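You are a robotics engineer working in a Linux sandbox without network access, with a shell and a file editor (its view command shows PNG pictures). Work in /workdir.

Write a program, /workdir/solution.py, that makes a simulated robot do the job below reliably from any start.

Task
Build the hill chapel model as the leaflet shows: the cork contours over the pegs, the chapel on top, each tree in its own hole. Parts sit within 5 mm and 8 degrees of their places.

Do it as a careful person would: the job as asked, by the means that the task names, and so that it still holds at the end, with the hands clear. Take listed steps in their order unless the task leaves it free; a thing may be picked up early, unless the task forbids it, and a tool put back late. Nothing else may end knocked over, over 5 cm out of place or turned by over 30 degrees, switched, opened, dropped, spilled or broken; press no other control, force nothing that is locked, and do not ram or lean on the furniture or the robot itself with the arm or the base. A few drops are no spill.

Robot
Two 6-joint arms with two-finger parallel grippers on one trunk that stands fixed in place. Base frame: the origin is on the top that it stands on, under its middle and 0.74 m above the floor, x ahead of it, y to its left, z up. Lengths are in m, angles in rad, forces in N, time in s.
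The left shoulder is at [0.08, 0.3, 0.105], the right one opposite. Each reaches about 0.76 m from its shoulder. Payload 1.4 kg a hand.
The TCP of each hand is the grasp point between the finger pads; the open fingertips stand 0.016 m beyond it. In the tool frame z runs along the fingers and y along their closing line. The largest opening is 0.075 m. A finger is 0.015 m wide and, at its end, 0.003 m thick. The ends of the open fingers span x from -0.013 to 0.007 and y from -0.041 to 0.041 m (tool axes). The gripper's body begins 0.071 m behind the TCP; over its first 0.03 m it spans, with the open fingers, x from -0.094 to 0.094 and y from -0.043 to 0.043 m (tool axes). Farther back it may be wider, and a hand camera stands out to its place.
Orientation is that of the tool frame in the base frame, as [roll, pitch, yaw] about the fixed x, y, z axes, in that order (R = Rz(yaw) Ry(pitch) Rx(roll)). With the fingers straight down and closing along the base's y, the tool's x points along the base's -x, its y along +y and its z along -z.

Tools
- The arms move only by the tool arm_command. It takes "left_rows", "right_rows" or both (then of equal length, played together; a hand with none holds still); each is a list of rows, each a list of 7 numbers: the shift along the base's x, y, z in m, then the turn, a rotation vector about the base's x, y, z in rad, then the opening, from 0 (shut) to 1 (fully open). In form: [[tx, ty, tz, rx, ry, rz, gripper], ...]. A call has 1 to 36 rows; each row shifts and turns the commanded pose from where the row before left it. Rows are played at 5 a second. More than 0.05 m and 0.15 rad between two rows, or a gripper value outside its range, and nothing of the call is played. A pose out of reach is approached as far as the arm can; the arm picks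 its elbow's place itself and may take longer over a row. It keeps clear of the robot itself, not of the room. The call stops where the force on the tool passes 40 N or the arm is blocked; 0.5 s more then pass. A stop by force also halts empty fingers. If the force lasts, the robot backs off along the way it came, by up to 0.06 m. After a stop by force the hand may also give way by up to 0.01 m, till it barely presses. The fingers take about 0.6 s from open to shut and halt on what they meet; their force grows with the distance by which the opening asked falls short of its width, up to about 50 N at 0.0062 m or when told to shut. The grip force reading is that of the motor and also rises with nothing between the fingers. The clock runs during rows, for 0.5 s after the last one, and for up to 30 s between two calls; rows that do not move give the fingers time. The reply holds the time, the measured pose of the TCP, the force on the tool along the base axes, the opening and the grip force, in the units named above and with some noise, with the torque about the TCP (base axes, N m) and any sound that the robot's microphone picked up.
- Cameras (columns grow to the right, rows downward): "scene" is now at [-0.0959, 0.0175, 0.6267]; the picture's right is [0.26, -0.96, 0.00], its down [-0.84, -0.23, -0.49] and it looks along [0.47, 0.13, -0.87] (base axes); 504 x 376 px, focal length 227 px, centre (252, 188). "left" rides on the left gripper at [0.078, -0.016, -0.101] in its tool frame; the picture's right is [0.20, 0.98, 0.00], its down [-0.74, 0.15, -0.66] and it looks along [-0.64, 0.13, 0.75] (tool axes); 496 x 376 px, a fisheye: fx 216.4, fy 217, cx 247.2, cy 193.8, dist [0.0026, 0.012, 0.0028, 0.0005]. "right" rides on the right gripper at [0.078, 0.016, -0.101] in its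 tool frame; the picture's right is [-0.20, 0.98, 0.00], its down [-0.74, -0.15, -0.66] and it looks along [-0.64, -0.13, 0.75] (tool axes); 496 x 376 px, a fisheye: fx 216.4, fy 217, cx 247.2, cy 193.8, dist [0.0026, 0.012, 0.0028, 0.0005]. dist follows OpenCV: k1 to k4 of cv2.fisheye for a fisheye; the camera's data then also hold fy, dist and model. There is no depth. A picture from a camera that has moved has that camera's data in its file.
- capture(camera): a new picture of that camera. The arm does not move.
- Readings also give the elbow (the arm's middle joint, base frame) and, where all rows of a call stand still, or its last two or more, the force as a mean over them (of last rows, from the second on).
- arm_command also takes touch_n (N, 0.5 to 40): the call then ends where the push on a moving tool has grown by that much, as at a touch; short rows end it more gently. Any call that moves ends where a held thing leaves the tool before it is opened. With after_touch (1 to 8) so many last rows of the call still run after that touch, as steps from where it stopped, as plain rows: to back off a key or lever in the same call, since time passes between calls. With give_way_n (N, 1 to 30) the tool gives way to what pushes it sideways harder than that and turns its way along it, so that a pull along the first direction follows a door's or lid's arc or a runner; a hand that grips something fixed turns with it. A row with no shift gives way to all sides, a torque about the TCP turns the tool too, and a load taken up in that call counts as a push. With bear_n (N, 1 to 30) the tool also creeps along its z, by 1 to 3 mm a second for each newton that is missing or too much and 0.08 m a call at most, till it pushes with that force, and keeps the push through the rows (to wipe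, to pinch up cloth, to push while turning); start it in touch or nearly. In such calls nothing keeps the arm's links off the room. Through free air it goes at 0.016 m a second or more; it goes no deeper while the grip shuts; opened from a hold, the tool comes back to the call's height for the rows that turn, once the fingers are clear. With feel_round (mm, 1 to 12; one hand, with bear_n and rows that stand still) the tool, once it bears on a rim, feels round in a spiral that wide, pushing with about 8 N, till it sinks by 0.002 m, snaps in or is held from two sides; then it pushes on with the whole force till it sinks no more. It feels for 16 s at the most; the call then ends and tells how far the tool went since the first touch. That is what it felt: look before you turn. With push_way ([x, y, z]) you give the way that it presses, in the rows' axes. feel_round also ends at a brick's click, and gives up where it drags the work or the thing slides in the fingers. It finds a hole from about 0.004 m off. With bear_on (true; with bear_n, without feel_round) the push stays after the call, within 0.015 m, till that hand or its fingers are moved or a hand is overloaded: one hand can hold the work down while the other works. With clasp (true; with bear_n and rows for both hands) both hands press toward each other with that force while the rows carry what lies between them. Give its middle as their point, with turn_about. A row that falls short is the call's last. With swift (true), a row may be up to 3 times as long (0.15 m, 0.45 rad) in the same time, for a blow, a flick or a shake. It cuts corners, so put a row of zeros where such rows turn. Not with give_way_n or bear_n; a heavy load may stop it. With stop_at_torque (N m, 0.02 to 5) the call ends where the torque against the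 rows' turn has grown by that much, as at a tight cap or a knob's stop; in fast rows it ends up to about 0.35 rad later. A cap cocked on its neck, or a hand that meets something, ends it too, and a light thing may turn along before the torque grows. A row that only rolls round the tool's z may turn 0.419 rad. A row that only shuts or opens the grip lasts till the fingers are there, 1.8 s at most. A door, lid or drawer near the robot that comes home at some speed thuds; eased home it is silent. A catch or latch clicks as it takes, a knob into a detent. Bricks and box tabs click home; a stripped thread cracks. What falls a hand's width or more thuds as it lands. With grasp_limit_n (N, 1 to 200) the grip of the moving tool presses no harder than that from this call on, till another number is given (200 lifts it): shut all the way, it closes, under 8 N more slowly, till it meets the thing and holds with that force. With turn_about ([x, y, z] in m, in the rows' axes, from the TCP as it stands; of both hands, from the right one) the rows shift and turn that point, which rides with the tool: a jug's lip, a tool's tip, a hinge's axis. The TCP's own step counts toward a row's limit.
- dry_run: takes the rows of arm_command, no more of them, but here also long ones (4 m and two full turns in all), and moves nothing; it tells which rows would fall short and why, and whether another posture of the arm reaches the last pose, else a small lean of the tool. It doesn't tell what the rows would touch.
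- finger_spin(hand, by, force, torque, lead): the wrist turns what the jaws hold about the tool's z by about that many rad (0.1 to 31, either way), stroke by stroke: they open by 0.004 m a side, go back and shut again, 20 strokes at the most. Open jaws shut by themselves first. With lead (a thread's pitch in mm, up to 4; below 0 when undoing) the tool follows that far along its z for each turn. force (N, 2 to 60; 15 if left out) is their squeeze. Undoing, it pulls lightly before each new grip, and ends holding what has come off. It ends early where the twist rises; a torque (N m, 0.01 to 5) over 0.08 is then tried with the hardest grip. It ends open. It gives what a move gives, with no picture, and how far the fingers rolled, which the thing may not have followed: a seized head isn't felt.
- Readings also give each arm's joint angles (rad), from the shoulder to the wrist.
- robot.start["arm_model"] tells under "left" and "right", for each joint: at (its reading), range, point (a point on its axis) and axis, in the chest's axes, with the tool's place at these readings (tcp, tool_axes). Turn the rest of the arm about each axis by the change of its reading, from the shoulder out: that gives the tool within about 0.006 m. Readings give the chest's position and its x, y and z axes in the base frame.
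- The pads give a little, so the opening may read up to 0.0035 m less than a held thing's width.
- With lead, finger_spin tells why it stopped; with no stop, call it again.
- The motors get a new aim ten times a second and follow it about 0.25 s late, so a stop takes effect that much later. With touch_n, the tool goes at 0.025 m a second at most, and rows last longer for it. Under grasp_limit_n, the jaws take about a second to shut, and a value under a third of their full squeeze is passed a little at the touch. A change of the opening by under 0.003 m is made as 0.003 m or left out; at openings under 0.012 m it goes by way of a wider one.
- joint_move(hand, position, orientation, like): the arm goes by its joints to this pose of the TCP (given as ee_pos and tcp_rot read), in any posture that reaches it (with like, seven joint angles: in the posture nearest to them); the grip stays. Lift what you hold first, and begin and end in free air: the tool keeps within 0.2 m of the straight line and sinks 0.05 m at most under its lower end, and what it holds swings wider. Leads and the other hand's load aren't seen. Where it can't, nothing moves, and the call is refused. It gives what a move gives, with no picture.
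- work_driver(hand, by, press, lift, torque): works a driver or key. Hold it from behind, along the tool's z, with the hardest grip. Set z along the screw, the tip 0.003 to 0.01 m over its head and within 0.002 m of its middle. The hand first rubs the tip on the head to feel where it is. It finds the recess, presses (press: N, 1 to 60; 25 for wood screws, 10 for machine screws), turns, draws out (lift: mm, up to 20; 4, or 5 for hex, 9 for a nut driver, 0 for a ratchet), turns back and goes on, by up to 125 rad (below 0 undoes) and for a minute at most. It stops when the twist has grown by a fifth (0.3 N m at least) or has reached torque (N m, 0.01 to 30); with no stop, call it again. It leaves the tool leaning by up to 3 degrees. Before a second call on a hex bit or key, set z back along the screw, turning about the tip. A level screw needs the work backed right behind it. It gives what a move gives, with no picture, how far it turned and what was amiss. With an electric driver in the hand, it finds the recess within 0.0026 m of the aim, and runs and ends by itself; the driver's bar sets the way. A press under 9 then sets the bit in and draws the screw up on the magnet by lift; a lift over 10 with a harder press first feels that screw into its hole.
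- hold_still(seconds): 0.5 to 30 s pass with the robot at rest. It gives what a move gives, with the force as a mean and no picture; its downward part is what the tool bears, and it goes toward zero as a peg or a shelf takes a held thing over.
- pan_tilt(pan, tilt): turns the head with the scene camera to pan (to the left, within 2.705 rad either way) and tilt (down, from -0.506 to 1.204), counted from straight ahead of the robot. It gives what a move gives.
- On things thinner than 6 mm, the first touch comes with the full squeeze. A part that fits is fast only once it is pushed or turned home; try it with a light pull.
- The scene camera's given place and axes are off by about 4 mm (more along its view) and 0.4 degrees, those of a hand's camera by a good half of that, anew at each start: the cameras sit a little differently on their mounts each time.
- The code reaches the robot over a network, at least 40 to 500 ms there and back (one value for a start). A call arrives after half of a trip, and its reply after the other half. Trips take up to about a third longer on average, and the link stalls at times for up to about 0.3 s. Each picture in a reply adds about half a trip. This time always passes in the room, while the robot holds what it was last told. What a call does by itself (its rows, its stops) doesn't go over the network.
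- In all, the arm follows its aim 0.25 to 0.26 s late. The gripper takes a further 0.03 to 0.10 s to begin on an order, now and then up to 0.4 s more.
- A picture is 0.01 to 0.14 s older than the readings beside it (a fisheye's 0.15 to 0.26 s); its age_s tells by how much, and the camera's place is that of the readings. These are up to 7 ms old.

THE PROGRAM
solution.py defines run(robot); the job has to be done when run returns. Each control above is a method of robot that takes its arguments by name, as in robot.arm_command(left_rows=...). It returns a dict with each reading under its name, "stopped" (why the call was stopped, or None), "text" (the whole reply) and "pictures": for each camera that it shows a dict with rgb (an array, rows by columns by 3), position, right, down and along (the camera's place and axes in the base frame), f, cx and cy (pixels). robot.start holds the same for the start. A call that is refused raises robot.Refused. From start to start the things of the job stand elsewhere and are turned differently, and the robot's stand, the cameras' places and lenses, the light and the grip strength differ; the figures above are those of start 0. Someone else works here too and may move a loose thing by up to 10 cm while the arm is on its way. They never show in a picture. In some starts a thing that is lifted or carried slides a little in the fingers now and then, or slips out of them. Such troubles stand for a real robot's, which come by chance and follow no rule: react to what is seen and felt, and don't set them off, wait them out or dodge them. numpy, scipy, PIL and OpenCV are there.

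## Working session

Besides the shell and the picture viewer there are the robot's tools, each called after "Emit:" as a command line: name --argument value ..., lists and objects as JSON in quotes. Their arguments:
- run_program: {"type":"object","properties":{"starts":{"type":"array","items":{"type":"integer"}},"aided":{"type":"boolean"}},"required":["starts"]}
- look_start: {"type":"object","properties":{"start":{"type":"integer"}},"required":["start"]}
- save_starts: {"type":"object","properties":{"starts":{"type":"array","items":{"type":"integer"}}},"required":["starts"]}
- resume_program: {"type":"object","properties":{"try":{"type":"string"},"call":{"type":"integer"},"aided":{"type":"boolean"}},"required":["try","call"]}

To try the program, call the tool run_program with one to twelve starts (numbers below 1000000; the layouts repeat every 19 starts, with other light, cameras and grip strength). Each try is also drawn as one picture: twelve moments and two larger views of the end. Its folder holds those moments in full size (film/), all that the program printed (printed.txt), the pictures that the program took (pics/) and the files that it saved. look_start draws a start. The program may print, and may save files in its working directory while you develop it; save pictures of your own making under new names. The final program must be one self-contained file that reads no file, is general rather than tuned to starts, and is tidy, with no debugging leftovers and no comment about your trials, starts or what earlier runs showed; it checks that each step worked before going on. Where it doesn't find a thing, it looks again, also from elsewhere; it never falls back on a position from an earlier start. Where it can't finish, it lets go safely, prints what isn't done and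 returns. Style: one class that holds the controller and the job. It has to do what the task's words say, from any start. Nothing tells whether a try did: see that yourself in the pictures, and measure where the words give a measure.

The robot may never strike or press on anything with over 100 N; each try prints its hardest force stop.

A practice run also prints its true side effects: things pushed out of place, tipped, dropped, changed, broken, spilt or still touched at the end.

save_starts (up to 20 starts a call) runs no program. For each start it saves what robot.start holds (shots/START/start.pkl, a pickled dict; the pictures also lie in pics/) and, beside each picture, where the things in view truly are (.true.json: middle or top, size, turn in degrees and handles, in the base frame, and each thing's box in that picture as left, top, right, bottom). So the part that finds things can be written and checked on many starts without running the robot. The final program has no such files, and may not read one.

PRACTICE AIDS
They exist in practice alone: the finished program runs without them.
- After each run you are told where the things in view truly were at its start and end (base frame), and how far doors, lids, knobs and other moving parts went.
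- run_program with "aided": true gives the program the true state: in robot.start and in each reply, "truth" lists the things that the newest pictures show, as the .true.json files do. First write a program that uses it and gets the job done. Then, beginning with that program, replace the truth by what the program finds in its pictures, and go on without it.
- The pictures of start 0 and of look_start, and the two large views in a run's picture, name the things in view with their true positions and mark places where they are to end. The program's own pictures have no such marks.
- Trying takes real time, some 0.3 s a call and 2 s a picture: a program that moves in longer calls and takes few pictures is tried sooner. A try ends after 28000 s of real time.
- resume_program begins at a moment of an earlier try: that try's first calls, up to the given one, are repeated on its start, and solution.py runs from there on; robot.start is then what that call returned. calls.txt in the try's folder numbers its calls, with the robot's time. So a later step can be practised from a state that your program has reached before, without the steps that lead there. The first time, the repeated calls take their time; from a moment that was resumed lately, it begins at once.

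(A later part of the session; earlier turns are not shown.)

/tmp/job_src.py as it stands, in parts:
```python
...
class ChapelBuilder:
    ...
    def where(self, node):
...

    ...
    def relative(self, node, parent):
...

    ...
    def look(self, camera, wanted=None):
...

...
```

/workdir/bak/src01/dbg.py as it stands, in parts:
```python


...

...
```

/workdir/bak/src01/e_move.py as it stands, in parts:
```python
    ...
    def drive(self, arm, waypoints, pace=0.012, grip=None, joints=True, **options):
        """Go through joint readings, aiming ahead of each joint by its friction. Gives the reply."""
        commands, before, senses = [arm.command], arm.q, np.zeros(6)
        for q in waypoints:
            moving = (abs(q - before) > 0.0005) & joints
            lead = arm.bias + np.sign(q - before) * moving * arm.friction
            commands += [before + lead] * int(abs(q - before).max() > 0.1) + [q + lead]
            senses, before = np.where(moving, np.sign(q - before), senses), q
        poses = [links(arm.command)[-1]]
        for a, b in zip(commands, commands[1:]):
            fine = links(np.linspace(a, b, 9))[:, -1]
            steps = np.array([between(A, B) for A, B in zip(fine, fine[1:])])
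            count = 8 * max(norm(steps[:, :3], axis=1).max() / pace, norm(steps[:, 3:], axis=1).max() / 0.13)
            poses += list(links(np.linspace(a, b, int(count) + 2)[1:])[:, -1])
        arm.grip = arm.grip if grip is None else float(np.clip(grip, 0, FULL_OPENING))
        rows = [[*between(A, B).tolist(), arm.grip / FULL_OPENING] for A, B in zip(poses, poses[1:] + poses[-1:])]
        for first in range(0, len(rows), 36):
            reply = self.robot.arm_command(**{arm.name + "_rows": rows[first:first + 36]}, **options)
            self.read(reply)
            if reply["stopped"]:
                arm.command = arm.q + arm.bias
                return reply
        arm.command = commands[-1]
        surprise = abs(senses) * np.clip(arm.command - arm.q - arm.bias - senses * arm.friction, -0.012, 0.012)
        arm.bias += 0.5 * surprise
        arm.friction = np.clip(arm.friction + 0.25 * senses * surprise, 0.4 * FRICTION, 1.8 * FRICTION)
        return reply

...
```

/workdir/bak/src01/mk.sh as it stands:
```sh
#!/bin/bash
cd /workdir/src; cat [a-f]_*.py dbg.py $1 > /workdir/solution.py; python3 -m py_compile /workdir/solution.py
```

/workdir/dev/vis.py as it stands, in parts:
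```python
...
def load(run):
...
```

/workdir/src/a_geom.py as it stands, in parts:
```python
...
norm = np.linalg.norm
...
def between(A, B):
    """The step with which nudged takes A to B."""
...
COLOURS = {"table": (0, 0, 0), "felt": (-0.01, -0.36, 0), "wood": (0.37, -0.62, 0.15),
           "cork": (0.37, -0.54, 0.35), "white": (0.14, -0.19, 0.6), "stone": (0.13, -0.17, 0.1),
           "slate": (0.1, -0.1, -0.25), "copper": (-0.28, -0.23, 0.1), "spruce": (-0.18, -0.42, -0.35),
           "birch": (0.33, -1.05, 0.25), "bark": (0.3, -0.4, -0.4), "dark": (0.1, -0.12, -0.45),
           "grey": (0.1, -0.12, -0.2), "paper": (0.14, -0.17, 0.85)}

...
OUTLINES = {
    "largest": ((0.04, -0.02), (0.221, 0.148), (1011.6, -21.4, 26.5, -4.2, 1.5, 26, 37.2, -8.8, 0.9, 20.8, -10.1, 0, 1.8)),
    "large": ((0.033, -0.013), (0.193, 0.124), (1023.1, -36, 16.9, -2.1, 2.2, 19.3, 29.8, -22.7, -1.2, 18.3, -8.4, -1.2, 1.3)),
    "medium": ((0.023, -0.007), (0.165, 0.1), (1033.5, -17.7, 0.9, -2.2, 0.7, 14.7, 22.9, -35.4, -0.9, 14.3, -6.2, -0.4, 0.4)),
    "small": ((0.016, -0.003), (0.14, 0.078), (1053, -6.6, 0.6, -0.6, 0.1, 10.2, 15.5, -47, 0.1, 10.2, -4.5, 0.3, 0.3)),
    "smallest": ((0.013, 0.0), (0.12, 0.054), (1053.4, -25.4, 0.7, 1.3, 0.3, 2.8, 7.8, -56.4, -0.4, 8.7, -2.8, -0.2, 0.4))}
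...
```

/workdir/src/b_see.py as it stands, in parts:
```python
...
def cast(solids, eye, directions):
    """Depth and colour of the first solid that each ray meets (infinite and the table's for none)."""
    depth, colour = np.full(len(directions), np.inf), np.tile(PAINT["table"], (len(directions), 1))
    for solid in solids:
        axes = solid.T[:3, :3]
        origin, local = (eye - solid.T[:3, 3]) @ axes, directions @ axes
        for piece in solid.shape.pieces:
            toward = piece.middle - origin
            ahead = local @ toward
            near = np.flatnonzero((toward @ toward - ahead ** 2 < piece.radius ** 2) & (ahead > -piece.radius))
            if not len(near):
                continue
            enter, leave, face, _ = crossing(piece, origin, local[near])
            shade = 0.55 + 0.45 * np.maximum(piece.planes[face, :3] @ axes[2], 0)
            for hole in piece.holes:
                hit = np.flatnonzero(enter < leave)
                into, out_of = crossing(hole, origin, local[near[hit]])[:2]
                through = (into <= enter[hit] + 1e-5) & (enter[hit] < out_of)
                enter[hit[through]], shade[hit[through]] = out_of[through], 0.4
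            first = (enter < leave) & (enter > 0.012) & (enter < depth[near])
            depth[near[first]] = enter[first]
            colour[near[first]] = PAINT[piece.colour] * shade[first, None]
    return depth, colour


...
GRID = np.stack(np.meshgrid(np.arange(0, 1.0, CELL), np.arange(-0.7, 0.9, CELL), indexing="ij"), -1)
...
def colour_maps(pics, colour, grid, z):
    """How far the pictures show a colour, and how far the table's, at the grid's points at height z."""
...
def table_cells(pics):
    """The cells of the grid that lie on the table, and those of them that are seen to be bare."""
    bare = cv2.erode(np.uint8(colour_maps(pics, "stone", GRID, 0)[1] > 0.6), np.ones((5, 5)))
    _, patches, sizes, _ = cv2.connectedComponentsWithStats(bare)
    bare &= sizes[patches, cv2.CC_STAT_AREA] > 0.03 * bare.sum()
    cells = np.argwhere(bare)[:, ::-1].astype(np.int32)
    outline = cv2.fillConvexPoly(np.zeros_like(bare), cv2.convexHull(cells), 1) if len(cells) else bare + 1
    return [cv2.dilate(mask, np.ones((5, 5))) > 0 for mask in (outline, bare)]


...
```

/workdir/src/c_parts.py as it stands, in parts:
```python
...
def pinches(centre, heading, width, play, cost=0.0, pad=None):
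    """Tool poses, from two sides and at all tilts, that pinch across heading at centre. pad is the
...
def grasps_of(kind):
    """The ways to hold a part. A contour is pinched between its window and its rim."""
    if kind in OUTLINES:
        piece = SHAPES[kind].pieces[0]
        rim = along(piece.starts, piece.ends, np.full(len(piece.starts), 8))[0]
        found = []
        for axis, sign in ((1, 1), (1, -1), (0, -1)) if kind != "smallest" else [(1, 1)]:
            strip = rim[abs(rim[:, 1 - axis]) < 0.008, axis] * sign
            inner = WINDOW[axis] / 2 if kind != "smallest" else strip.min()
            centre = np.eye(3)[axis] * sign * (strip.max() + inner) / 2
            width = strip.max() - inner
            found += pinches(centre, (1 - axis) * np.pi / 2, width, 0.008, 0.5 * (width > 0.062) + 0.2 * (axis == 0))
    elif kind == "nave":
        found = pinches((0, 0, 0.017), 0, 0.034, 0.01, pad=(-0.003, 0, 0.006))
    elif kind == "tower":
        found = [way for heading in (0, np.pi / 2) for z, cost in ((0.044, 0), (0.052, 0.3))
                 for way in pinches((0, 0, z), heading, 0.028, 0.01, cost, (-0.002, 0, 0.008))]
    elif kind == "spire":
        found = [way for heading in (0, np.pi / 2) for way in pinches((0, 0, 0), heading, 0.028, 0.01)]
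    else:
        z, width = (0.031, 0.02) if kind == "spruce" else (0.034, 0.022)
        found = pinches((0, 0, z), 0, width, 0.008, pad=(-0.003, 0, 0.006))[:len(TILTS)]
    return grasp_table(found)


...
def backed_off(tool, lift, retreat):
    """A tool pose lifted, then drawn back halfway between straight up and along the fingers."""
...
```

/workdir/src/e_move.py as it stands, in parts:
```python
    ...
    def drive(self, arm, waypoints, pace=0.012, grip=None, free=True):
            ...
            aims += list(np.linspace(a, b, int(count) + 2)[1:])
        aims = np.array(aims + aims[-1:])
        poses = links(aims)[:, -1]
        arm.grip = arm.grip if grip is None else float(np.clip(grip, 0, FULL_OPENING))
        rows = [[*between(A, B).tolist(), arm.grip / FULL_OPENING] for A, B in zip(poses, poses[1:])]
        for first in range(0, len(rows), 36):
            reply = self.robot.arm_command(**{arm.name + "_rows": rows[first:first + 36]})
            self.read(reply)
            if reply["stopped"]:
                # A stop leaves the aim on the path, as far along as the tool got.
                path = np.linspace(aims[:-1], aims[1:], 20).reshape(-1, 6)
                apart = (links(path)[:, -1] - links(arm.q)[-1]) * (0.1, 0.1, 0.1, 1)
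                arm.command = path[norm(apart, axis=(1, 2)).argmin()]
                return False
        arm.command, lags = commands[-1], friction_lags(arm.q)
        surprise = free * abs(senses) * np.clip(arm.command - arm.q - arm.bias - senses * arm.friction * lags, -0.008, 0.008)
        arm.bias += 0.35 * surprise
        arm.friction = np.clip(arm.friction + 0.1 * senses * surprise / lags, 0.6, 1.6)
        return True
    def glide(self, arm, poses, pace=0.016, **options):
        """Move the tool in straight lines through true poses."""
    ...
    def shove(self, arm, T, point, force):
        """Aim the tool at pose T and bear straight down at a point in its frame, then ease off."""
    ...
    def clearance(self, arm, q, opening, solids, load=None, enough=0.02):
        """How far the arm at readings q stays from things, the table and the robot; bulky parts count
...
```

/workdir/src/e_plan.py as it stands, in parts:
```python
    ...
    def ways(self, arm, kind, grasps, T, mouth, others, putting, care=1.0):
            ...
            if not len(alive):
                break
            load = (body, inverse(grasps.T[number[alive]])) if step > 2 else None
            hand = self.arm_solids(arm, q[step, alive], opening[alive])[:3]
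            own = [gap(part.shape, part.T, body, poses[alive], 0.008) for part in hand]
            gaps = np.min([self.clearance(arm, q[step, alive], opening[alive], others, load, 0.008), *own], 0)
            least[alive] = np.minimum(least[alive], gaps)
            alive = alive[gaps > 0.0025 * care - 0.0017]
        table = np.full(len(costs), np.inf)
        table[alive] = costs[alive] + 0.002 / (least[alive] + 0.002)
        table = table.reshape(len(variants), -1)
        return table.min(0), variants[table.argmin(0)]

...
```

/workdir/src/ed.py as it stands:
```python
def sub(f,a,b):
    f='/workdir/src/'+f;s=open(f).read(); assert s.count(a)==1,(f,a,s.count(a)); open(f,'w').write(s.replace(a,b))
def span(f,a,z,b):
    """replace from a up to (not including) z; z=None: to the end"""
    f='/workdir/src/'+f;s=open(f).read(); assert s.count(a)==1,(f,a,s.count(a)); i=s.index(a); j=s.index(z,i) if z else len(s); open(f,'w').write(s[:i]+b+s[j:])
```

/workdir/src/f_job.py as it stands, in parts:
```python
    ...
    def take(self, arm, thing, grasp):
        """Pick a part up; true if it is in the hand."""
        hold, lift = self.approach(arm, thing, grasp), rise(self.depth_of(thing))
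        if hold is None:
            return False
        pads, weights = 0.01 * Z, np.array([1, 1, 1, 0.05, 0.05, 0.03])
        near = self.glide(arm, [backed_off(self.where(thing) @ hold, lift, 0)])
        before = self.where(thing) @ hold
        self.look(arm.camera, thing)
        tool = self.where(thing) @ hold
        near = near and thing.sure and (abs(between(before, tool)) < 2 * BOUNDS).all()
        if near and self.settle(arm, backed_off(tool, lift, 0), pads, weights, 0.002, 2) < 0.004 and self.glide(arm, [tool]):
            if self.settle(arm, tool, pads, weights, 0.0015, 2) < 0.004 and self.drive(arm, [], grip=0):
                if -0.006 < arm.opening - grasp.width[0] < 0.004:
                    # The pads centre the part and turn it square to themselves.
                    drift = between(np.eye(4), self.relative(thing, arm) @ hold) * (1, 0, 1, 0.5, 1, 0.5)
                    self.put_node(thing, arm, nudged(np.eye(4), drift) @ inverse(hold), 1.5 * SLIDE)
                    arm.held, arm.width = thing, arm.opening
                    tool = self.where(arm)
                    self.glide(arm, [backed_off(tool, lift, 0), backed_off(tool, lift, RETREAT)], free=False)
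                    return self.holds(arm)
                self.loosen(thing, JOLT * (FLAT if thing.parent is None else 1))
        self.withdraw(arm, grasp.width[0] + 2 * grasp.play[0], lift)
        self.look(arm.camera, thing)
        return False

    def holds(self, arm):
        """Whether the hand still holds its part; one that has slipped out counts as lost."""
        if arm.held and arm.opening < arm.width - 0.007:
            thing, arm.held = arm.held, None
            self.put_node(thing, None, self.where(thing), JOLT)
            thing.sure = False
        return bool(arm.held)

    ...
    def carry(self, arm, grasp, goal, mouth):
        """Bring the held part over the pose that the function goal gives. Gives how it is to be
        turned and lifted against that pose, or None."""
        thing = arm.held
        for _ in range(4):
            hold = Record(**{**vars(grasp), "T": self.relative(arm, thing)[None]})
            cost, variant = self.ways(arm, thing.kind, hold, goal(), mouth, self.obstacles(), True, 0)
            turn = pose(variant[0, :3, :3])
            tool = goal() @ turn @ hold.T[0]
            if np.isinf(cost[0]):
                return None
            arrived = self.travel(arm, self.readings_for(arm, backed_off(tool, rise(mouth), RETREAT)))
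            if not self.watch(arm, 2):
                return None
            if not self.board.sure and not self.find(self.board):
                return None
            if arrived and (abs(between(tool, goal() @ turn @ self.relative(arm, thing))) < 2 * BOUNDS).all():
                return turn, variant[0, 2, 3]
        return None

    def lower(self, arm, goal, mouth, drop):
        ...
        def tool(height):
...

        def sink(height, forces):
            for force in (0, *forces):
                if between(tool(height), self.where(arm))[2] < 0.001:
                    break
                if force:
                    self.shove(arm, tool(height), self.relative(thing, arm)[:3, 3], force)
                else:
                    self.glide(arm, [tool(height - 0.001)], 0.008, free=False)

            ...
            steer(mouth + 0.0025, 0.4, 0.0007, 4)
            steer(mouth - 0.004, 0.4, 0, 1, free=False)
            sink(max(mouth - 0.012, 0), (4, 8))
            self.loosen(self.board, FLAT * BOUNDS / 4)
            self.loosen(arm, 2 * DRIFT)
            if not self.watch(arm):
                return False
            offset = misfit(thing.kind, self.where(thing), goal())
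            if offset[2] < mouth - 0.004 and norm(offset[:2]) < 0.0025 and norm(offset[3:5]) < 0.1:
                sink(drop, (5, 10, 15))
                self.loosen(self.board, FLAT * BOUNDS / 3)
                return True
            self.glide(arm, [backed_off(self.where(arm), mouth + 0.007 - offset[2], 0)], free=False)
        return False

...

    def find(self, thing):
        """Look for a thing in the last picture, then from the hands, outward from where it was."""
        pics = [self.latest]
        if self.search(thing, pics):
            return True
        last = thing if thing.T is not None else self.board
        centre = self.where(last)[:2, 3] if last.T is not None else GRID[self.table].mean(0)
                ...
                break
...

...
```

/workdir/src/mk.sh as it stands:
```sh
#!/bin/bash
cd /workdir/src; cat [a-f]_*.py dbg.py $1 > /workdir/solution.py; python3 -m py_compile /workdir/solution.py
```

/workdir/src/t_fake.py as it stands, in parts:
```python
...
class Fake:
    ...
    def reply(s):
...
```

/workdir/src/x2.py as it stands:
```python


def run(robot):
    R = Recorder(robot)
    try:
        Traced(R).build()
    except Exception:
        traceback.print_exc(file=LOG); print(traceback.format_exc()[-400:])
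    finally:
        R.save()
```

```bash
cd /workdir/src; export OMP_NUM_THREADS=1; python3 - <<'E'
from ed import *
sub('a_geom.py','''"white": (0.14, -0.19, 0.6), "stone": (0.13, -0.17, 0.1),
           "slate": (0.1, -0.1, -0.25), "copper": (-0.28, -0.23, 0.1),''','''"white": (0.14, -0.19, 0.65), "stone": (0.13, -0.17, 0.5),
           "slate": (0.1, -0.1, -0.25), "copper": (-0.28, -0.23, 0.2),''')
sub('a_geom.py','"grey": (0.1, -0.12, -0.2), "paper": (0.14, -0.17, 0.85)}','"grey": (0.1, -0.12, -0.1), "paper": (0.14, -0.17, 0.85), "floor": (0.13, -0.17, 0.1)}')
sub('b_see.py','0.55 + 0.45 *','0.62 + 0.38 *')
sub('b_see.py','colour_maps(pics, "stone", GRID, 0)','colour_maps(pics, "floor", GRID, 0)')
sub('c_parts.py','''(0.031, 0.02) if kind == "spruce" else (0.034, 0.022)
        found = pinches((0, 0, z), 0, width, 0.008, pad=(-0.003, 0, 0.006))''','''(0.032, 0.02) if kind == "spruce" else (0.035, 0.022)
        found = pinches((0, 0, z), 0, width, 0.008, pad=(-0.002, 0, 0.0085))''')
sub('e_move.py','''            if reply["stopped"]:
                # A stop leaves the aim on the path, as far along as the tool got.
''','''            if reply["stopped"] and "measured" in reply["stopped"]:
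                arm.command = arm.q
                return False
            if reply["stopped"]:
                # Other stops leave the aim on the path, as far along as the tool got.
''')
sub('e_plan.py','''        table = np.full(len(costs), np.inf)
        table[alive] = costs[alive] + 0.002 / (least[alive] + 0.002)
''','''        if len(alive) and not putting:
            alive = alive[self.clearance(arm, q[0, alive], grasps.width[number[alive]], others, None, 0.001) > 0]
        sights = (backed_off(tools, lift, 0) @ arm.camera.T)[alive, :3, 3] - T[:3, 3] - 0.015 * Z
        hidden = cast(others, T[:3, 3] + 0.015 * Z, sights / norm(sights, axis=1)[:, None])[0] < norm(sights, axis=1)
        table = np.full(len(costs), np.inf)
        table[alive] = costs[alive] + 0.002 / (least[alive] + 0.002) + 1.5 * hidden * (kind not in OUTLINES)
''')
span('f_job.py','        def sink(height, forces):','        for _ in range(4):\n            self.glide(arm, [tool(mouth + 0.007)])','''        def sink(height, forces):
            self.glide(arm, [tool(height - 0.003)], 0.008, free=False)
            for force in forces:
                if between(tool(height), self.where(arm))[2] > 0.0025:
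                    self.shove(arm, tool(height), self.relative(thing, arm)[:3, 3], force)

''')
sub('f_job.py','''            if offset[2] < mouth - 0.004 and norm(offset[:2]) < 0.0025 and norm(offset[3:5]) < 0.1:
                sink(drop, (5, 10, 15))
''','''            if mouth - offset[2] > max(0.004, 1.5 * norm(offset[:2])) and norm(offset[3:5]) < 0.15:
                if offset[2] > drop + 0.004:
                    sink(drop, (5, 10, 15))
''')
sub('f_job.py','''        if arm.held and arm.opening < arm.width - 0.007:
''','''        if arm.held and (arm.slipped or arm.opening < arm.width - 0.007):
''')
sub('f_job.py','arm.held, arm.width = thing, arm.opening','arm.held, arm.width, arm.slipped = thing, arm.opening, False')
sub('e_move.py','''                arm.command = arm.q
                return False''','''                arm.command, arm.slipped = arm.q, "left the tool" in reply["stopped"]
                return False''')
sub('f_job.py','''    def find(self, thing):
        """Look for a thing in the last picture, then from the hands, outward from where it was."""
        pics = [self.latest]
''','''    def find(self, thing):
        """Look for a thing in the last picture, then from the hands, outward from where it was."""
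        pics = [self.look(self.scene)]
''')
E
grep -n "opening" /workdir/runs/013_start2/printed.txt | head -3; python3 - <<'E'
import pickle
L=pickle.load(open('/workdir/runs/013_start2/log.pkl','rb'));print(L[64][2]['left_opening'],L[64][2]['text'][:300])
E
python3 t_fake.py 6 & python3 t_fake.py 7; wait; tail -2 /tmp/f6/log.txt /tmp/f7/log.txt; grep -c . /tmp/f6/log.txt; grep "plan\|PLAN" /tmp/f6/log.txt
```

```text
0.0 time: 99.4
left_ee_pos: [0.3097, 0.1722, 0.168]
left_tcp_rot: [3.14, 0.283, 2.45]
left_contact_force: [2.3, -1.1, 1.5]
left_wrist_torque: [0.03, -0.07, 0.06]
left_opening: 0.0
left_grasp_force: 25.3
left_joint angles: [0.471, -0.047, 0.0, 1.689, 1.222, 1.511, -0.213]
left_elbow: [0.0671, 0.2969, 0.3
Not done: spire at (-0.022, 0.000), spruce at (0.139, -0.025), birch at (0.049, -0.086), spruce at (0.112, 0.013), spruce at (0.088, -0.050), birch at (-0.018, -0.061)
wall 44 sim 336 cpu 43 calls 234
wall 76 sim 380 cpu 75 calls 272
324
  9    16   plan left at [-41.2   3.4  19.1] z [-0.  -0.3 -0.9] spot None
 31    46   plan left at [-38.8   2.4  18.5] z [-0.  -0.1 -1. ] spot None
 51    72   plan left at [-36.2   2.5  19. ] z [-0.  -0.3 -1. ] spot None
 71    99   plan left at [-33.6   6.7  18.1] z [-0.  -0.6 -0.8] spot [312.  -4.]
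 87   124   plan left at [-33.6   2.5  19. ] z [-0.  -0.3 -1. ] spot None
109   151   plan right at [-1.5 -0.3 18.8] z [ 0.2  0.  -1. ] spot [312. -52.]
125   176   plan left at [-3.4 -0.3 19.1] z [ 0.3  0.  -0.9] spot None
149   209   plan left at [-5.6  0.  20.7] z [ 0.5  0.  -0.9] spot None
168   233   plan left at [ 0.   5.7 49.9] z [-0.  -0.5 -0.9] spot [432.  -4.]
183   256   plan right at [-7.1  0.  48.2] z [ 0.7  0.  -0.7] spot None
204   286   plan left at [ 0.   5.8 18.5] z [-0.  -0.6 -0.8] spot [624. 332.]
221   317   plan left at [ 0.   5.2 18.9] z [-0.  -0.5 -0.9] spot Nonetail: option used in invalid context -- 2
```

```bash
cd /workdir/src; python3 - <<'E'
from ed import *
sub('f_job.py','(arm.slipped or arm.opening < arm.width - 0.007)','arm.opening < arm.width - 0.007')
sub('f_job.py','arm.held, arm.width, arm.slipped = thing, arm.opening, False','arm.held, arm.width = thing, arm.opening')
sub('e_move.py','''arm.command, arm.slipped = arm.q, "left the tool" in reply["stopped"]''','arm.command = arm.q')
E
tail -n 22 /tmp/f6/log.txt | cut -c1-170; tail -n 3 /tmp/f7/log.txt | cut -c1-170
```

```text
225   321     settle -0.1 -0.1 -0.1 0.1 0.1 -0.2 => -0.1 -0.1 -0.1 0.1 0.1 -0.2 n 0 F 0
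226   322     glide 0.3 -0.2 0.2 0.0 -0.1 -0.1 F [0. 0. 0.] open 48.0
226   322     settle 0.3 -0.2 0.2 0.0 -0.1 -0.1 => 0.3 -0.2 0.2 0.0 -0.1 -0.1 n 0 F [0. 0. 0.]
228   325     glide -0.2 0.2 -4.0 -0.1 0.4 -0.1 F [0. 0. 0.] open 26.0
228   325   put left spire at (-0.022, 0.000)
228   325     carry left
229   329       travel left True [-10.4 -15.5  96.6  72.7 -15.2  28. ] err [ 0.3  5.2 -1.   1.4  1.7 -0.7]
230   329       look 0.94 spire 21/82 | upd 0.2 0.1 -0.1 -0.0 0.3 0.3
230   329     lower left
231   332       glide 0.3 0.1 0.1 -0.0 0.1 -0.0 F [0. 0. 0.] open 26.0
232   332       look 0.97 spruce 2 8/20 LOST spire | upd 0.0 -0.0 0.0 -0.0 -0.0 0.0 | off 0.3 0.1 15.1 -0.0 0.1 -0.0
232   332     lower -> False
232   332   put -> False
232   332   set_aside left spire at (-0.022, 0.000)
232   332     put left spire at (-0.022, 0.000)
232   332       carry left
233   336         travel left True [-43.2   8.9 106.8  34.    0.6  -1.3] err [ 1.9  2.7 -2.9  1.4 -2.7 -0.1]
234   336         look 0.98 | upd -0.0 -0.0 0.0 0.0 -0.0 -0.0
234   336       carry -> None
234   336     put -> False
234   336   set_aside -> None
234   336 mount -> False
270   376     glide -0.7 -0.8 -2.4 0.1 0.3 -0.1 F [0. 0. 0.] open 30.0
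271   376     look 0.99 birch 1 31/32 | upd -0.1 -0.2 0.1 0.2 -0.2 -0.1 | off -0.0 -0.2 -0.1 -0.3 -0.0 0.0
272   380 travel left True [ -0.5 -17.2  64.2  85.9   0.    0. ] err [ 0.   3.2 -1.3  2.1 -0.4  1.6]
```

```bash
cd /workdir/src; ./mk.sh x2.py
```

```text
(no output)
```

Emit:
run_program --starts '[6,7,8,10,12,16,17,19,21,25,26,27]' --aided true

```text
start 6: the program ran to its end; ended at 520 s after 362 calls; force stops 0; side effects: none; picture: runs/014_start6/film.png
truly, at the start (base frame, m): hill model baseboard middle [0.373, 0.251, 0.046], turned 48.0 degrees; largest cork contour middle [0.606, 0.522, 0.005], turned 69.0 degrees; large cork contour middle [0.134, 0.128, 0.005], turned 34.0 degrees; medium cork contour middle [0.252, -0.009, 0.005], turned 49.0 degrees; small cork contour middle [0.704, 0.318, 0.005], turned 57.0 degrees; smallest cork contour middle [0.32, -0.131, 0.005], turned 43.0 degrees; model chapel nave middle [0.509, 0.05, 0.022], turned 28.0 degrees; model chapel tower middle [0.545, 0.118, 0.033], turned 26.0 degrees; model chapel spire middle [0.615, 0.229, 0.025], turned 39.0 degrees; model spruce middle [0.418, 0.086, 0.036], turned 45.0 degrees; model spruce middle [0.484, 0.152, 0.036], turned 45.0 degrees; model spruce middle [0.518, 0.185, 0.036], turned 45.0 degrees; model birch middle [0.451, 0.119, 0.029], turned 45.0 degrees; model birch middle [0.551, 0.219, 0.029], turned 45.0 degrees; hill chapel leaflet middle [0.234, 0.587, 0.133], turned 31.0 degrees
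truly, at the end (base frame, m): hill model baseboard middle [0.373, 0.251, 0.046], turned 48.0 degrees; largest cork contour middle [0.378, 0.252, 0.035], turned 48.0 degrees; large cork contour middle [0.367, 0.249, 0.045], turned 48.0 degrees; medium cork contour middle [0.356, 0.247, 0.055], turned 48.0 degrees; small cork contour middle [0.348, 0.245, 0.065], turned 48.0 degrees; smallest cork contour middle [0.343, 0.243, 0.075], turned 48.0 degrees; model chapel nave middle [0.352, 0.254, 0.102], turned 48.0 degrees; model chapel tower middle [0.32, 0.218, 0.113], turned 48.0 degrees; model chapel spire middle [0.319, 0.218, 0.163], turned 48.0 degrees; model spruce middle [0.432, 0.266, 0.072], turned 63.0 degrees; model spruce middle [0.445, 0.322, 0.062], turned 62.0 degrees; model spruce middle [0.4, 0.327, 0.072], turned 48.0 degrees; model birch middle [0.368, 0.18, 0.065], turned 48.0 degrees; model birch middle [0.43, 0.213, 0.055], turned 63.0 degrees; hill chapel leaflet middle [0.234, 0.587, 0.133], turned 31.0 degrees
wall 986 sim 520 cpu 82 calls 362

start 7: the program ran to its end; ended at 229 s after 146 calls; force stops 0; side effects: none; picture: runs/014_start7/film.png
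truly, at the start (base frame, m): hill model baseboard middle [0.405, 0.256, 0.046], turned 43.0 degrees; largest cork contour middle [0.601, 0.522, 0.005], turned 34.0 degrees; large cork contour middle [0.182, 0.104, 0.005], turned 50.0 degrees; medium cork contour middle [0.262, -0.022, 0.005], turned 41.0 degrees; small cork contour middle [0.674, 0.309, 0.005], turned 73.0 degrees; smallest cork contour middle [0.377, -0.07, 0.005], turned 39.0 degrees; model chapel nave middle [0.472, 0.03, 0.022], turned 27.0 degrees; model chapel tower middle [0.562, 0.135, 0.033], turned 61.0 degrees; model chapel spire middle [0.619, 0.15, 0.025], turned 26.0 degrees; model spruce middle [0.418, 0.086, 0.036], turned 45.0 degrees; model spruce middle [0.484, 0.152, 0.036], turned 45.0 degrees; model spruce middle [0.518, 0.185, 0.036], turned 45.0 degrees; model birch middle [0.451, 0.119, 0.029], turned 45.0 degrees; model birch middle [0.551, 0.219, 0.029], turned 45.0 degrees; hill chapel leaflet middle [0.344, 0.65, 0.133], turned 26.0 degrees
truly, at the end (base frame, m): hill model baseboard middle [0.405, 0.256, 0.046], turned 43.0 degrees; largest cork contour middle [0.41, 0.257, 0.035], turned 43.0 degrees; large cork contour middle [0.399, 0.255, 0.045], turned 43.0 degrees; medium cork contour middle [0.388, 0.254, 0.055], turned 43.0 degrees; small cork contour middle [0.38, 0.252, 0.065], turned 43.0 degrees; smallest cork contour middle [0.374, 0.252, 0.075], turned 43.0 degrees; model chapel nave middle [0.472, 0.03, 0.022], turned 27.0 degrees; model chapel tower middle [0.562, 0.135, 0.033], turned 61.0 degrees; model chapel spire middle [0.619, 0.15, 0.025], turned 26.0 degrees; model spruce middle [0.418, 0.086, 0.036], turned 45.0 degrees; model spruce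 middle [0.484, 0.152, 0.036], turned 45.0 degrees; model spruce middle [0.518, 0.185, 0.036], turned 45.0 degrees; model birch middle [0.451, 0.119, 0.029], turned 45.0 degrees; model birch middle [0.551, 0.219, 0.029], turned 45.0 degrees; hill chapel leaflet middle [0.344, 0.65, 0.133], turned 26.0 degrees
Not done: nave at (0.025, 0.000), tower at (-0.022, 0.000), spire at (-0.022, 0.000), spruce at (0.139, -0.025), birch at (0.049, -0.086), spruce at (0.112, 0.013), spruce at (0.088, -0.050), birch at (-0.018, -0.061)
wall 415 sim 226 cpu 34 calls 146

start 8: the program ran to its end; ended at 726 s after 404 calls; force stops 0; side effects: none; picture: runs/014_start8/film.png
truly, at the start (base frame, m): hill model baseboard middle [0.395, 0.254, 0.046], turned 38.0 degrees; largest cork contour middle [0.576, 0.465, 0.005], turned 45.0 degrees; large cork contour middle [0.159, 0.128, 0.005], turned 52.0 degrees; medium cork contour middle [0.253, 0.006, 0.005], turned 48.0 degrees; small cork contour middle [0.681, 0.306, 0.005], turned 52.0 degrees; smallest cork contour middle [0.334, -0.082, 0.005], turned 39.0 degrees; model chapel nave middle [0.431, -0.015, 0.022], turned 82.0 degrees; model chapel tower middle [0.466, 0.056, 0.033], turned 71.0 degrees; model chapel spire middle [0.582, 0.12, 0.025], turned 69.0 degrees; model spruce middle [0.418, 0.086, 0.036], turned 45.0 degrees; model spruce middle [0.484, 0.152, 0.036], turned 45.0 degrees; model spruce middle [0.518, 0.185, 0.036], turned 45.0 degrees; model birch middle [0.451, 0.119, 0.029], turned 45.0 degrees; model birch middle [0.551, 0.219, 0.029], turned 45.0 degrees; hill chapel leaflet middle [0.395, 0.643, 0.133], turned 31.0 degrees
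truly, at the end (base frame, m): hill model baseboard middle [0.395, 0.254, 0.046], turned 38.0 degrees; largest cork contour middle [0.4, 0.254, 0.035], turned 39.0 degrees; large cork contour middle [0.389, 0.253, 0.045], turned 38.0 degrees; medium cork contour middle [0.378, 0.252, 0.055], turned 38.0 degrees; small cork contour middle [0.37, 0.252, 0.065], turned 38.0 degrees; smallest cork contour middle [0.364, 0.252, 0.075], turned 38.0 degrees; model chapel nave middle [0.375, 0.26, 0.102], turned 38.0 degrees; model chapel tower middle [0.337, 0.23, 0.113], turned 38.0 degrees; model chapel spire middle [0.337, 0.231, 0.163], turned 38.0 degrees; model spruce middle [0.455, 0.259, 0.072], turned 40.0 degrees; model spruce middle [0.477, 0.312, 0.062], turned 51.0 degrees; model spruce middle [0.435, 0.325, 0.072], turned 115.0 degrees; model birch middle [0.378, 0.185, 0.065], turned 37.0 degrees; model birch middle [0.447, 0.208, 0.055], turned 52.0 degrees
wall 1259 sim 726 cpu 89 calls 404

start 10: the program ran to its end; ended at 592 s after 343 calls; force stops 0; side effects: none; picture: runs/014_start10/film.png
truly, at the start (base frame, m): hill model baseboard middle [0.367, 0.253, 0.046], turned 51.0 degrees; largest cork contour middle [0.556, 0.443, 0.005], turned 45.0 degrees; large cork contour middle [0.156, 0.095, 0.005], turned 34.0 degrees; medium cork contour middle [0.283, 0.008, 0.005], turned 44.0 degrees; small cork contour middle [0.688, 0.299, 0.005], turned 64.0 degrees; smallest cork contour middle [0.346, -0.077, 0.005], turned 46.0 degrees; model chapel nave middle [0.438, -0.012, 0.022], turned 43.0 degrees; model chapel tower middle [0.508, 0.075, 0.033], turned 39.0 degrees; model chapel spire middle [0.564,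 0.101, 0.025], turned 37.0 degrees; model spruce middle [0.418, 0.086, 0.036], turned 45.0 degrees; model spruce middle [0.484, 0.152, 0.036], turned 45.0 degrees; model spruce middle [0.518, 0.185, 0.036], turned 45.0 degrees; model birch middle [0.451, 0.119, 0.029], turned 45.0 degrees; model birch middle [0.551, 0.219, 0.029], turned 45.0 degrees; hill chapel leaflet middle [0.368, 0.624, 0.133], turned 38.0 degrees
truly, at the end (base frame, m): hill model baseboard middle [0.367, 0.253, 0.046], turned 51.0 degrees; largest cork contour middle [0.373, 0.254, 0.035], turned 51.0 degrees; large cork contour middle [0.361, 0.251, 0.045], turned 51.0 degrees; medium cork contour middle [0.351, 0.248, 0.055], turned 51.0 degrees; small cork contour middle [0.343, 0.246, 0.065], turned 51.0 degrees; smallest cork contour middle [0.338, 0.244, 0.075], turned 51.0 degrees; model chapel nave middle [0.346, 0.255, 0.102], turned 50.0 degrees; model chapel tower middle [0.315, 0.218, 0.113], turned 51.0 degrees; model chapel spire middle [0.316, 0.218, 0.163], turned 50.0 degrees; model spruce middle [0.439, 0.328, 0.062], turned 111.0 degrees; model spruce middle [0.391, 0.332, 0.072], turned 139.0 degrees; model spruce middle [0.426, 0.271, 0.072], turned 36.0 degrees; model birch middle [0.365, 0.182, 0.065], turned 50.0 degrees; model birch middle [0.427, 0.219, 0.055], turned 5.0 degrees; hill chapel leaflet middle [0.368, 0.624, 0.133], turned 38.0 degrees
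wall 1108 sim 592 cpu 81 calls 343

start 12: the program ran to its end; ended at 618 s after 387 calls; force stops 0; side effects: none; picture: runs/014_start12/film.png
truly, at the start (base frame, m): hill model baseboard middle [0.398, 0.274, 0.046], turned 60.0 degrees; largest cork contour middle [0.573, 0.525, 0.005], turned 44.0 degrees; large cork contour middle [0.144, 0.11, 0.005], turned 27.0 degrees; medium cork contour middle [0.27, 0.003, 0.005], turned 42.0 degrees; small cork contour middle [0.655, 0.353, 0.005], turned 13.0 degrees; smallest cork contour middle [0.31, -0.102, 0.005], turned 47.0 degrees; model chapel nave middle [0.505, 0.038, 0.022], turned 49.0 degrees; model chapel tower middle [0.542, 0.104, 0.033], turned 38.0 degrees; model chapel spire middle [0.613, 0.191, 0.025], turned 55.0 degrees; model spruce middle [0.418, 0.086, 0.036], turned 45.0 degrees; model spruce middle [0.484, 0.152, 0.036], turned 45.0 degrees; model spruce middle [0.518, 0.185, 0.036], turned 45.0 degrees; model birch middle [0.451, 0.119, 0.029], turned 45.0 degrees; model birch middle [0.551, 0.219, 0.029], turned 45.0 degrees; hill chapel leaflet middle [0.299, 0.622, 0.133], turned 23.0 degrees
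truly, at the end (base frame, m): hill model baseboard middle [0.398, 0.274, 0.046], turned 60.0 degrees; largest cork contour middle [0.403, 0.276, 0.035], turned 60.0 degrees; large cork contour middle [0.392, 0.271, 0.045], turned 60.0 degrees; medium cork contour middle [0.382, 0.266, 0.055], turned 59.0 degrees; small cork contour middle [0.375, 0.263, 0.065], turned 59.0 degrees; smallest cork contour middle [0.37, 0.261, 0.075], turned 59.0 degrees; model chapel nave middle [0.376, 0.272, 0.102], turned 59.0 degrees; model chapel tower middle [0.352, 0.231, 0.113], turned 59.0 degrees; model chapel spire middle [0.352, 0.231, 0.163], turned 60.0 degrees; model spruce middle [0.409, 0.353, 0.072], turned 91.0 degrees; model spruce middle [0.453, 0.3, 0.072], turned 45.0 degrees; model spruce middle [0.454, 0.358, 0.062], turned 60.0 degrees; model birch middle [0.407, 0.203, 0.065], turned 60.0 degrees; model birch middle [0.462, 0.249, 0.055], turned 74.0 degrees; hill chapel leaflet middle [0.299, 0.622, 0.133], turned 23.0 degrees
wall 1125 sim 618 cpu 76 calls 387

start 16: the program ran to its end; ended at 548 s after 354 calls; force stops 0; side effects: none; picture: runs/014_start16/film.png
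truly, at the start (base frame, m): hill model baseboard middle [0.393, 0.239, 0.046], turned 43.0 degrees; largest cork contour middle [0.562, 0.44, 0.005], turned 40.0 degrees; large cork contour middle [0.117, 0.133, 0.005], turned 38.0 degrees; medium cork contour middle [0.244, 0.03, 0.005], turned 58.0 degrees; small cork contour middle [0.657, 0.254, 0.005], turned 51.0 degrees; smallest cork contour middle [0.312, -0.117, 0.005], turned 41.0 degrees; model chapel nave middle [0.459, 0.009, 0.022], turned 68.0 degrees; model chapel tower middle [0.523, 0.101, 0.033], turned 25.0 degrees; model chapel spire middle [0.601, 0.151, 0.025], turned 66.0 degrees; model spruce middle [0.418, 0.086, 0.036], turned 45.0 degrees; model spruce middle [0.484, 0.152, 0.036], turned 45.0 degrees; model spruce middle [0.518, 0.185, 0.036], turned 45.0 degrees; model birch middle [0.451, 0.119, 0.029], turned 45.0 degrees; model birch middle [0.551, 0.219, 0.029], turned 45.0 degrees; hill chapel leaflet middle [0.39, 0.637, 0.133], turned 29.0 degrees
truly, at the end (base frame, m): hill model baseboard middle [0.393, 0.239, 0.046], turned 43.0 degrees; largest cork contour middle [0.399, 0.239, 0.035], turned 43.0 degrees; large cork contour middle [0.387, 0.238, 0.045], turned 43.0 degrees; medium cork contour middle [0.376, 0.237, 0.055], turned 43.0 degrees; small cork contour middle [0.368, 0.236, 0.065], turned 42.0 degrees; smallest cork contour middle [0.362, 0.235, 0.075], turned 42.0 degrees; model chapel nave middle [0.372, 0.244, 0.102], turned 43.0 degrees; model chapel tower middle [0.337, 0.212, 0.113], turned 42.0 degrees; model chapel spire middle [0.337, 0.212, 0.163], turned 42.0 degrees; model spruce middle [0.474, 0.303, 0.062], turned 102.0 degrees; model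 spruce middle [0.454, 0.249, 0.072], turned 27.0 degrees; model spruce middle [0.428, 0.314, 0.072], turned 119.0 degrees; model birch middle [0.381, 0.169, 0.065], turned 28.0 degrees; model birch middle [0.447, 0.197, 0.055], turned 57.0 degrees
wall 1034 sim 548 cpu 88 calls 354

start 17: the program ran to its end; ended at 179 s after 151 calls; force stops 0; side effects: none; picture: runs/014_start17/film.png
truly, at the start (base frame, m): hill model baseboard middle [0.396, 0.266, 0.046], turned 59.0 degrees; largest cork contour middle [0.564, 0.509, 0.005], turned 31.0 degrees; large cork contour middle [0.129, 0.116, 0.005], turned 14.0 degrees; medium cork contour middle [0.286, -0.004, 0.005], turned 47.0 degrees; small cork contour middle [0.662, 0.263, 0.005], turned 61.0 degrees; smallest cork contour middle [0.369, -0.078, 0.005], turned 44.0 degrees; model chapel nave middle [0.437, 0.02, 0.022], turned 44.0 degrees; model chapel tower middle [0.561, 0.112, 0.033], turned 17.0 degrees; model chapel spire middle [0.615, 0.149, 0.025], turned 59.0 degrees; model spruce middle [0.418, 0.086, 0.036], turned 45.0 degrees; model spruce middle [0.484, 0.152, 0.036], turned 45.0 degrees; model spruce middle [0.518, 0.185, 0.036], turned 45.0 degrees; model birch middle [0.451, 0.119, 0.029], turned 45.0 degrees; model birch middle [0.551, 0.219, 0.029], turned 45.0 degrees; hill chapel leaflet middle [0.283, 0.638, 0.133], turned 32.0 degrees
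truly, at the end (base frame, m): hill model baseboard middle [0.396, 0.266, 0.046], turned 59.0 degrees; largest cork contour middle [0.401, 0.268, 0.035], turned 59.0 degrees; large cork contour middle [0.39, 0.264, 0.045], turned 59.0 degrees; medium cork contour middle [0.286, -0.004, 0.005], turned 47.0 degrees; small cork contour middle [0.662, 0.263, 0.005], turned 61.0 degrees; smallest cork contour middle [0.369, -0.078, 0.005], turned 44.0 degrees; model chapel nave middle [0.437, 0.02, 0.022], turned 44.0 degrees; model chapel tower middle [0.561, 0.112, 0.033], turned 17.0 degrees; model chapel spire middle [0.615, 0.149, 0.025], turned 59.0 degrees; model spruce middle [0.418, 0.086, 0.036], turned 45.0 degrees; model spruce middle [0.484, 0.152, 0.036], turned 45.0 degrees; model spruce middle [0.518, 0.185, 0.036], turned 45.0 degrees; model birch middle [0.451, 0.119, 0.029], turned 45.0 degrees; model birch middle [0.551, 0.219, 0.029], turned 45.0 degrees; hill chapel leaflet middle [0.283, 0.638, 0.133], turned 32.0 degrees
Not done: large at (0.000, 0.000), medium at (0.000, 0.000), small at (0.000, 0.000), smallest at (0.000, 0.000), nave at (0.025, 0.000), tower at (-0.022, 0.000), spire at (-0.022, 0.000), spruce at (0.139, -0.025), birch at (0.049, -0.086), spruce at (0.112, 0.013), spruce at (0.088, -0.050), birch at (-0.018, -0.061)
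wall 321 sim 179 cpu 23 calls 151

start 19: the program ran to its end; ended at 620 s after 399 calls; force stops 0; side effects: none; picture: runs/014_start19/film.png
truly, at the start (base frame, m): hill model baseboard middle [0.408, 0.264, 0.046], turned 41.0 degrees; largest cork contour middle [0.561, 0.481, 0.005], turned 46.0 degrees; large cork contour middle [0.155, 0.138, 0.005], turned 42.0 degrees; medium cork contour middle [0.255, -0.006, 0.005], turned 34.0 degrees; small cork contour middle [0.644, 0.345, 0.005], turned 53.0 degrees; smallest cork contour middle [0.308, -0.129, 0.005], turned 34.0 degrees; model chapel nave middle [0.481, 0.061, 0.022], turned 44.0 degrees; model chapel tower middle [0.572, 0.124, 0.033], turned 53.0 degrees; model chapel spire middle [0.632, 0.188, 0.025], turned 21.0 degrees; model spruce middle [0.418, 0.086, 0.036], turned 45.0 degrees; model spruce middle [0.484, 0.152, 0.036], turned 45.0 degrees; model spruce middle [0.518, 0.185, 0.036], turned 45.0 degrees; model birch middle [0.451, 0.119, 0.029], turned 45.0 degrees; model birch middle [0.551, 0.219, 0.029], turned 45.0 degrees; hill chapel leaflet middle [0.293, 0.569, 0.133], turned 31.0 degrees
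truly, at the end (base frame, m): hill model baseboard middle [0.408, 0.264, 0.046], turned 41.0 degrees; largest cork contour middle [0.413, 0.265, 0.035], turned 41.0 degrees; large cork contour middle [0.402, 0.264, 0.045], turned 41.0 degrees; medium cork contour middle [0.39, 0.263, 0.055], turned 41.0 degrees; small cork contour middle [0.382, 0.262, 0.065], turned 41.0 degrees; smallest cork contour middle [0.377, 0.262, 0.075], turned 41.0 degrees; model chapel nave middle [0.387, 0.27, 0.102], turned 41.0 degrees; model chapel tower middle [0.351, 0.239, 0.113], turned 41.0 degrees; model chapel spire middle [0.351, 0.239, 0.163], turned 41.0 degrees; model spruce middle [0.443, 0.339, 0.072], turned 147.0 degrees; model spruce middle [0.488, 0.326, 0.062], turned 54.0 degrees; model spruce middle [0.467, 0.274, 0.072], turned 12.0 degrees; model birch middle [0.394, 0.195, 0.065], turned 41.0 degrees; model birch middle [0.46, 0.221, 0.055], turned 55.0 degrees; hill chapel leaflet middle [0.293, 0.569, 0.133], turned 31.0 degrees
wall 1123 sim 620 cpu 84 calls 399

start 21: the program ran to its end; ended at 359 s after 242 calls; force stops 0; side effects: none; picture: runs/014_start21/film.png
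truly, at the start (base frame, m): hill model baseboard middle [0.376, 0.259, 0.046], turned 55.0 degrees; largest cork contour middle [0.578, 0.471, 0.005], turned 54.0 degrees; large cork contour middle [0.119, 0.108, 0.005], turned 44.0 degrees; medium cork contour middle [0.252, 0.035, 0.005], turned 35.0 degrees; small cork contour middle [0.686, 0.317, 0.005], turned 76.0 degrees; smallest cork contour middle [0.391, -0.031, 0.005], turned 57.0 degrees; model chapel nave middle [0.505, 0.045, 0.022], turned 43.0 degrees; model chapel tower middle [0.552, 0.128, 0.033], turned 37.0 degrees; model chapel spire middle [0.63, 0.186, 0.025], turned 67.0 degrees; model spruce middle [0.418, 0.086, 0.036], turned 45.0 degrees; model spruce middle [0.484, 0.152, 0.036], turned 45.0 degrees; model spruce middle [0.518, 0.185, 0.036], turned 45.0 degrees; model birch middle [0.451, 0.119, 0.029], turned 45.0 degrees; model birch middle [0.551, 0.219, 0.029], turned 45.0 degrees; hill chapel leaflet middle [0.274, 0.599, 0.133], turned 22.0 degrees
truly, at the end (base frame, m): hill model baseboard middle [0.376, 0.259, 0.046], turned 55.0 degrees; largest cork contour middle [0.381, 0.26, 0.035], turned 55.0 degrees; large cork contour middle [0.37, 0.257, 0.045], turned 55.0 degrees; medium cork contour middle [0.361, 0.253, 0.055], turned 55.0 degrees; small cork contour middle [0.352, 0.25, 0.065], turned 55.0 degrees; smallest cork contour middle [0.347, 0.248, 0.075], turned 55.0 degrees; model chapel nave middle [0.354, 0.259, 0.102], turned 55.0 degrees; model chapel tower middle [0.552, 0.128, 0.033], turned 37.0 degrees; model chapel spire middle [0.63, 0.186, 0.025], turned 67.0 degrees; model spruce middle [0.418, 0.086, 0.036], turned 45.0 degrees; model spruce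 middle [0.484, 0.152, 0.036], turned 45.0 degrees; model spruce middle [0.518, 0.185, 0.036], turned 45.0 degrees; model birch middle [0.451, 0.119, 0.029], turned 45.0 degrees; model birch middle [0.551, 0.219, 0.029], turned 45.0 degrees
Not done: tower at (-0.022, 0.000), spire at (-0.022, 0.000), spruce at (0.139, -0.025), birch at (0.049, -0.086), spruce at (0.112, 0.013), spruce at (0.088, -0.050), birch at (-0.018, -0.061)
wall 669 sim 359 cpu 75 calls 242

start 25: the program ran to its end; ended at 315 s after 210 calls; force stops 0; side effects: hill tower is still touched; picture: runs/014_start25/film.png
truly, at the start (base frame, m): hill model baseboard middle [0.373, 0.251, 0.046], turned 48.0 degrees; largest cork contour middle [0.606, 0.522, 0.005], turned 69.0 degrees; large cork contour middle [0.134, 0.128, 0.005], turned 34.0 degrees; medium cork contour middle [0.252, -0.009, 0.005], turned 49.0 degrees; small cork contour middle [0.704, 0.318, 0.005], turned 57.0 degrees; smallest cork contour middle [0.32, -0.131, 0.005], turned 43.0 degrees; model chapel nave middle [0.509, 0.05, 0.022], turned 28.0 degrees; model chapel tower middle [0.545, 0.118, 0.033], turned 26.0 degrees; model chapel spire middle [0.615, 0.229, 0.025], turned 39.0 degrees; model spruce middle [0.418, 0.086, 0.036], turned 45.0 degrees; model spruce middle [0.484, 0.152, 0.036], turned 45.0 degrees; model spruce middle [0.518, 0.185, 0.036], turned 45.0 degrees; model birch middle [0.451, 0.119, 0.029], turned 45.0 degrees; model birch middle [0.551, 0.219, 0.029], turned 45.0 degrees; hill chapel leaflet middle [0.234, 0.587, 0.133], turned 31.0 degrees
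truly, at the end (base frame, m): hill model baseboard middle [0.373, 0.251, 0.046], turned 48.0 degrees; largest cork contour middle [0.379, 0.252, 0.035], turned 48.0 degrees; large cork contour middle [0.367, 0.249, 0.045], turned 48.0 degrees; medium cork contour middle [0.357, 0.247, 0.055], turned 48.0 degrees; small cork contour middle [0.349, 0.245, 0.065], turned 48.0 degrees; smallest cork contour middle [0.343, 0.244, 0.075], turned 48.0 degrees; model chapel nave middle [0.352, 0.253, 0.102], turned 48.0 degrees; model chapel tower middle [0.394, 0.026, 0.098], turned -41.0 degrees; model chapel spire middle [0.615, 0.229, 0.025], turned 39.0 degrees; model spruce middle [0.418, 0.086, 0.036], turned 45.0 degrees; model spruce middle [0.484, 0.152, 0.036], turned 45.0 degrees; model spruce middle [0.518, 0.185, 0.036], turned 45.0 degrees; model birch middle [0.451, 0.119, 0.029], turned 45.0 degrees; model birch middle [0.551, 0.219, 0.029], turned 45.0 degrees
Not done: tower at (-0.022, 0.000), spire at (-0.022, 0.000), spruce at (0.139, -0.025), birch at (0.049, -0.086), spruce at (0.112, 0.013), spruce at (0.088, -0.050), birch at (-0.018, -0.061)
wall 579 sim 314 cpu 47 calls 210

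start 26: the program ran to its end; ended at 565 s after 310 calls; force stops 0; side effects: none; picture: runs/014_start26/film.png
truly, at the start (base frame, m): hill model baseboard middle [0.405, 0.256, 0.046], turned 43.0 degrees; largest cork contour middle [0.601, 0.522, 0.005], turned 34.0 degrees; large cork contour middle [0.182, 0.104, 0.005], turned 50.0 degrees; medium cork contour middle [0.262, -0.022, 0.005], turned 41.0 degrees; small cork contour middle [0.674, 0.309, 0.005], turned 73.0 degrees; smallest cork contour middle [0.377, -0.07, 0.005], turned 39.0 degrees; model chapel nave middle [0.472, 0.03, 0.022], turned 27.0 degrees; model chapel tower middle [0.562, 0.135, 0.033], turned 61.0 degrees; model chapel spire middle [0.619, 0.15, 0.025], turned 26.0 degrees; model spruce middle [0.418, 0.086, 0.036], turned 45.0 degrees; model spruce middle [0.484, 0.152, 0.036], turned 45.0 degrees; model spruce middle [0.518, 0.185, 0.036], turned 45.0 degrees; model birch middle [0.451, 0.119, 0.029], turned 45.0 degrees; model birch middle [0.551, 0.219, 0.029], turned 45.0 degrees; hill chapel leaflet middle [0.344, 0.65, 0.133], turned 26.0 degrees
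truly, at the end (base frame, m): hill model baseboard middle [0.405, 0.256, 0.046], turned 43.0 degrees; largest cork contour middle [0.41, 0.257, 0.035], turned 43.0 degrees; large cork contour middle [0.399, 0.255, 0.045], turned 43.0 degrees; medium cork contour middle [0.388, 0.253, 0.055], turned 43.0 degrees; small cork contour middle [0.38, 0.252, 0.065], turned 43.0 degrees; smallest cork contour middle [0.374, 0.252, 0.075], turned 43.0 degrees; model chapel nave middle [0.384, 0.261, 0.102], turned 43.0 degrees; model chapel tower middle [0.349, 0.228, 0.113], turned 43.0 degrees; model chapel spire middle [0.349, 0.228, 0.163], turned 43.0 degrees; model spruce middle [0.44, 0.33, 0.072], turned 89.0 degrees; model spruce middle [0.466, 0.266, 0.072], turned 28.0 degrees; model spruce middle [0.483, 0.321, 0.062], turned 43.0 degrees; model birch middle [0.394, 0.186, 0.065], turned 43.0 degrees; model birch middle [0.459, 0.215, 0.055], turned 57.0 degrees
wall 1048 sim 564 cpu 81 calls 310

start 27: the program ran to its end; ended at 552 s after 386 calls; force stops 0; side effects: none; picture: runs/014_start27/film.png
truly, at the start (base frame, m): hill model baseboard middle [0.395, 0.254, 0.046], turned 38.0 degrees; largest cork contour middle [0.576, 0.465, 0.005], turned 45.0 degrees; large cork contour middle [0.159, 0.128, 0.005], turned 52.0 degrees; medium cork contour middle [0.253, 0.006, 0.005], turned 48.0 degrees; small cork contour middle [0.681, 0.306, 0.005], turned 52.0 degrees; smallest cork contour middle [0.334, -0.082, 0.005], turned 39.0 degrees; model chapel nave middle [0.431, -0.015, 0.022], turned 82.0 degrees; model chapel tower middle [0.466, 0.056, 0.033], turned 71.0 degrees; model chapel spire middle [0.582,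 0.12, 0.025], turned 69.0 degrees; model spruce middle [0.418, 0.086, 0.036], turned 45.0 degrees; model spruce middle [0.484, 0.152, 0.036], turned 45.0 degrees; model spruce middle [0.518, 0.185, 0.036], turned 45.0 degrees; model birch middle [0.451, 0.119, 0.029], turned 45.0 degrees; model birch middle [0.551, 0.219, 0.029], turned 45.0 degrees; hill chapel leaflet middle [0.395, 0.643, 0.133], turned 31.0 degrees
truly, at the end (base frame, m): hill model baseboard middle [0.395, 0.254, 0.046], turned 38.0 degrees; largest cork contour middle [0.4, 0.254, 0.035], turned 39.0 degrees; large cork contour middle [0.388, 0.253, 0.045], turned 39.0 degrees; medium cork contour middle [0.378, 0.252, 0.055], turned 39.0 degrees; small cork contour middle [0.369, 0.252, 0.065], turned 39.0 degrees; smallest cork contour middle [0.364, 0.252, 0.075], turned 39.0 degrees; model chapel nave middle [0.374, 0.26, 0.102], turned 39.0 degrees; model chapel tower middle [0.337, 0.23, 0.113], turned 39.0 degrees; model chapel spire middle [0.337, 0.231, 0.163], turned 39.0 degrees; model spruce middle [0.479, 0.314, 0.062], turned 114.0 degrees; model spruce middle [0.456, 0.259, 0.072], turned 21.0 degrees; model spruce middle [0.434, 0.326, 0.072], turned 113.0 degrees; model birch middle [0.378, 0.185, 0.065], turned 38.0 degrees; model birch middle [0.446, 0.208, 0.055], turned 53.0 degrees
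wall 1093 sim 552 cpu 89 calls 386
```

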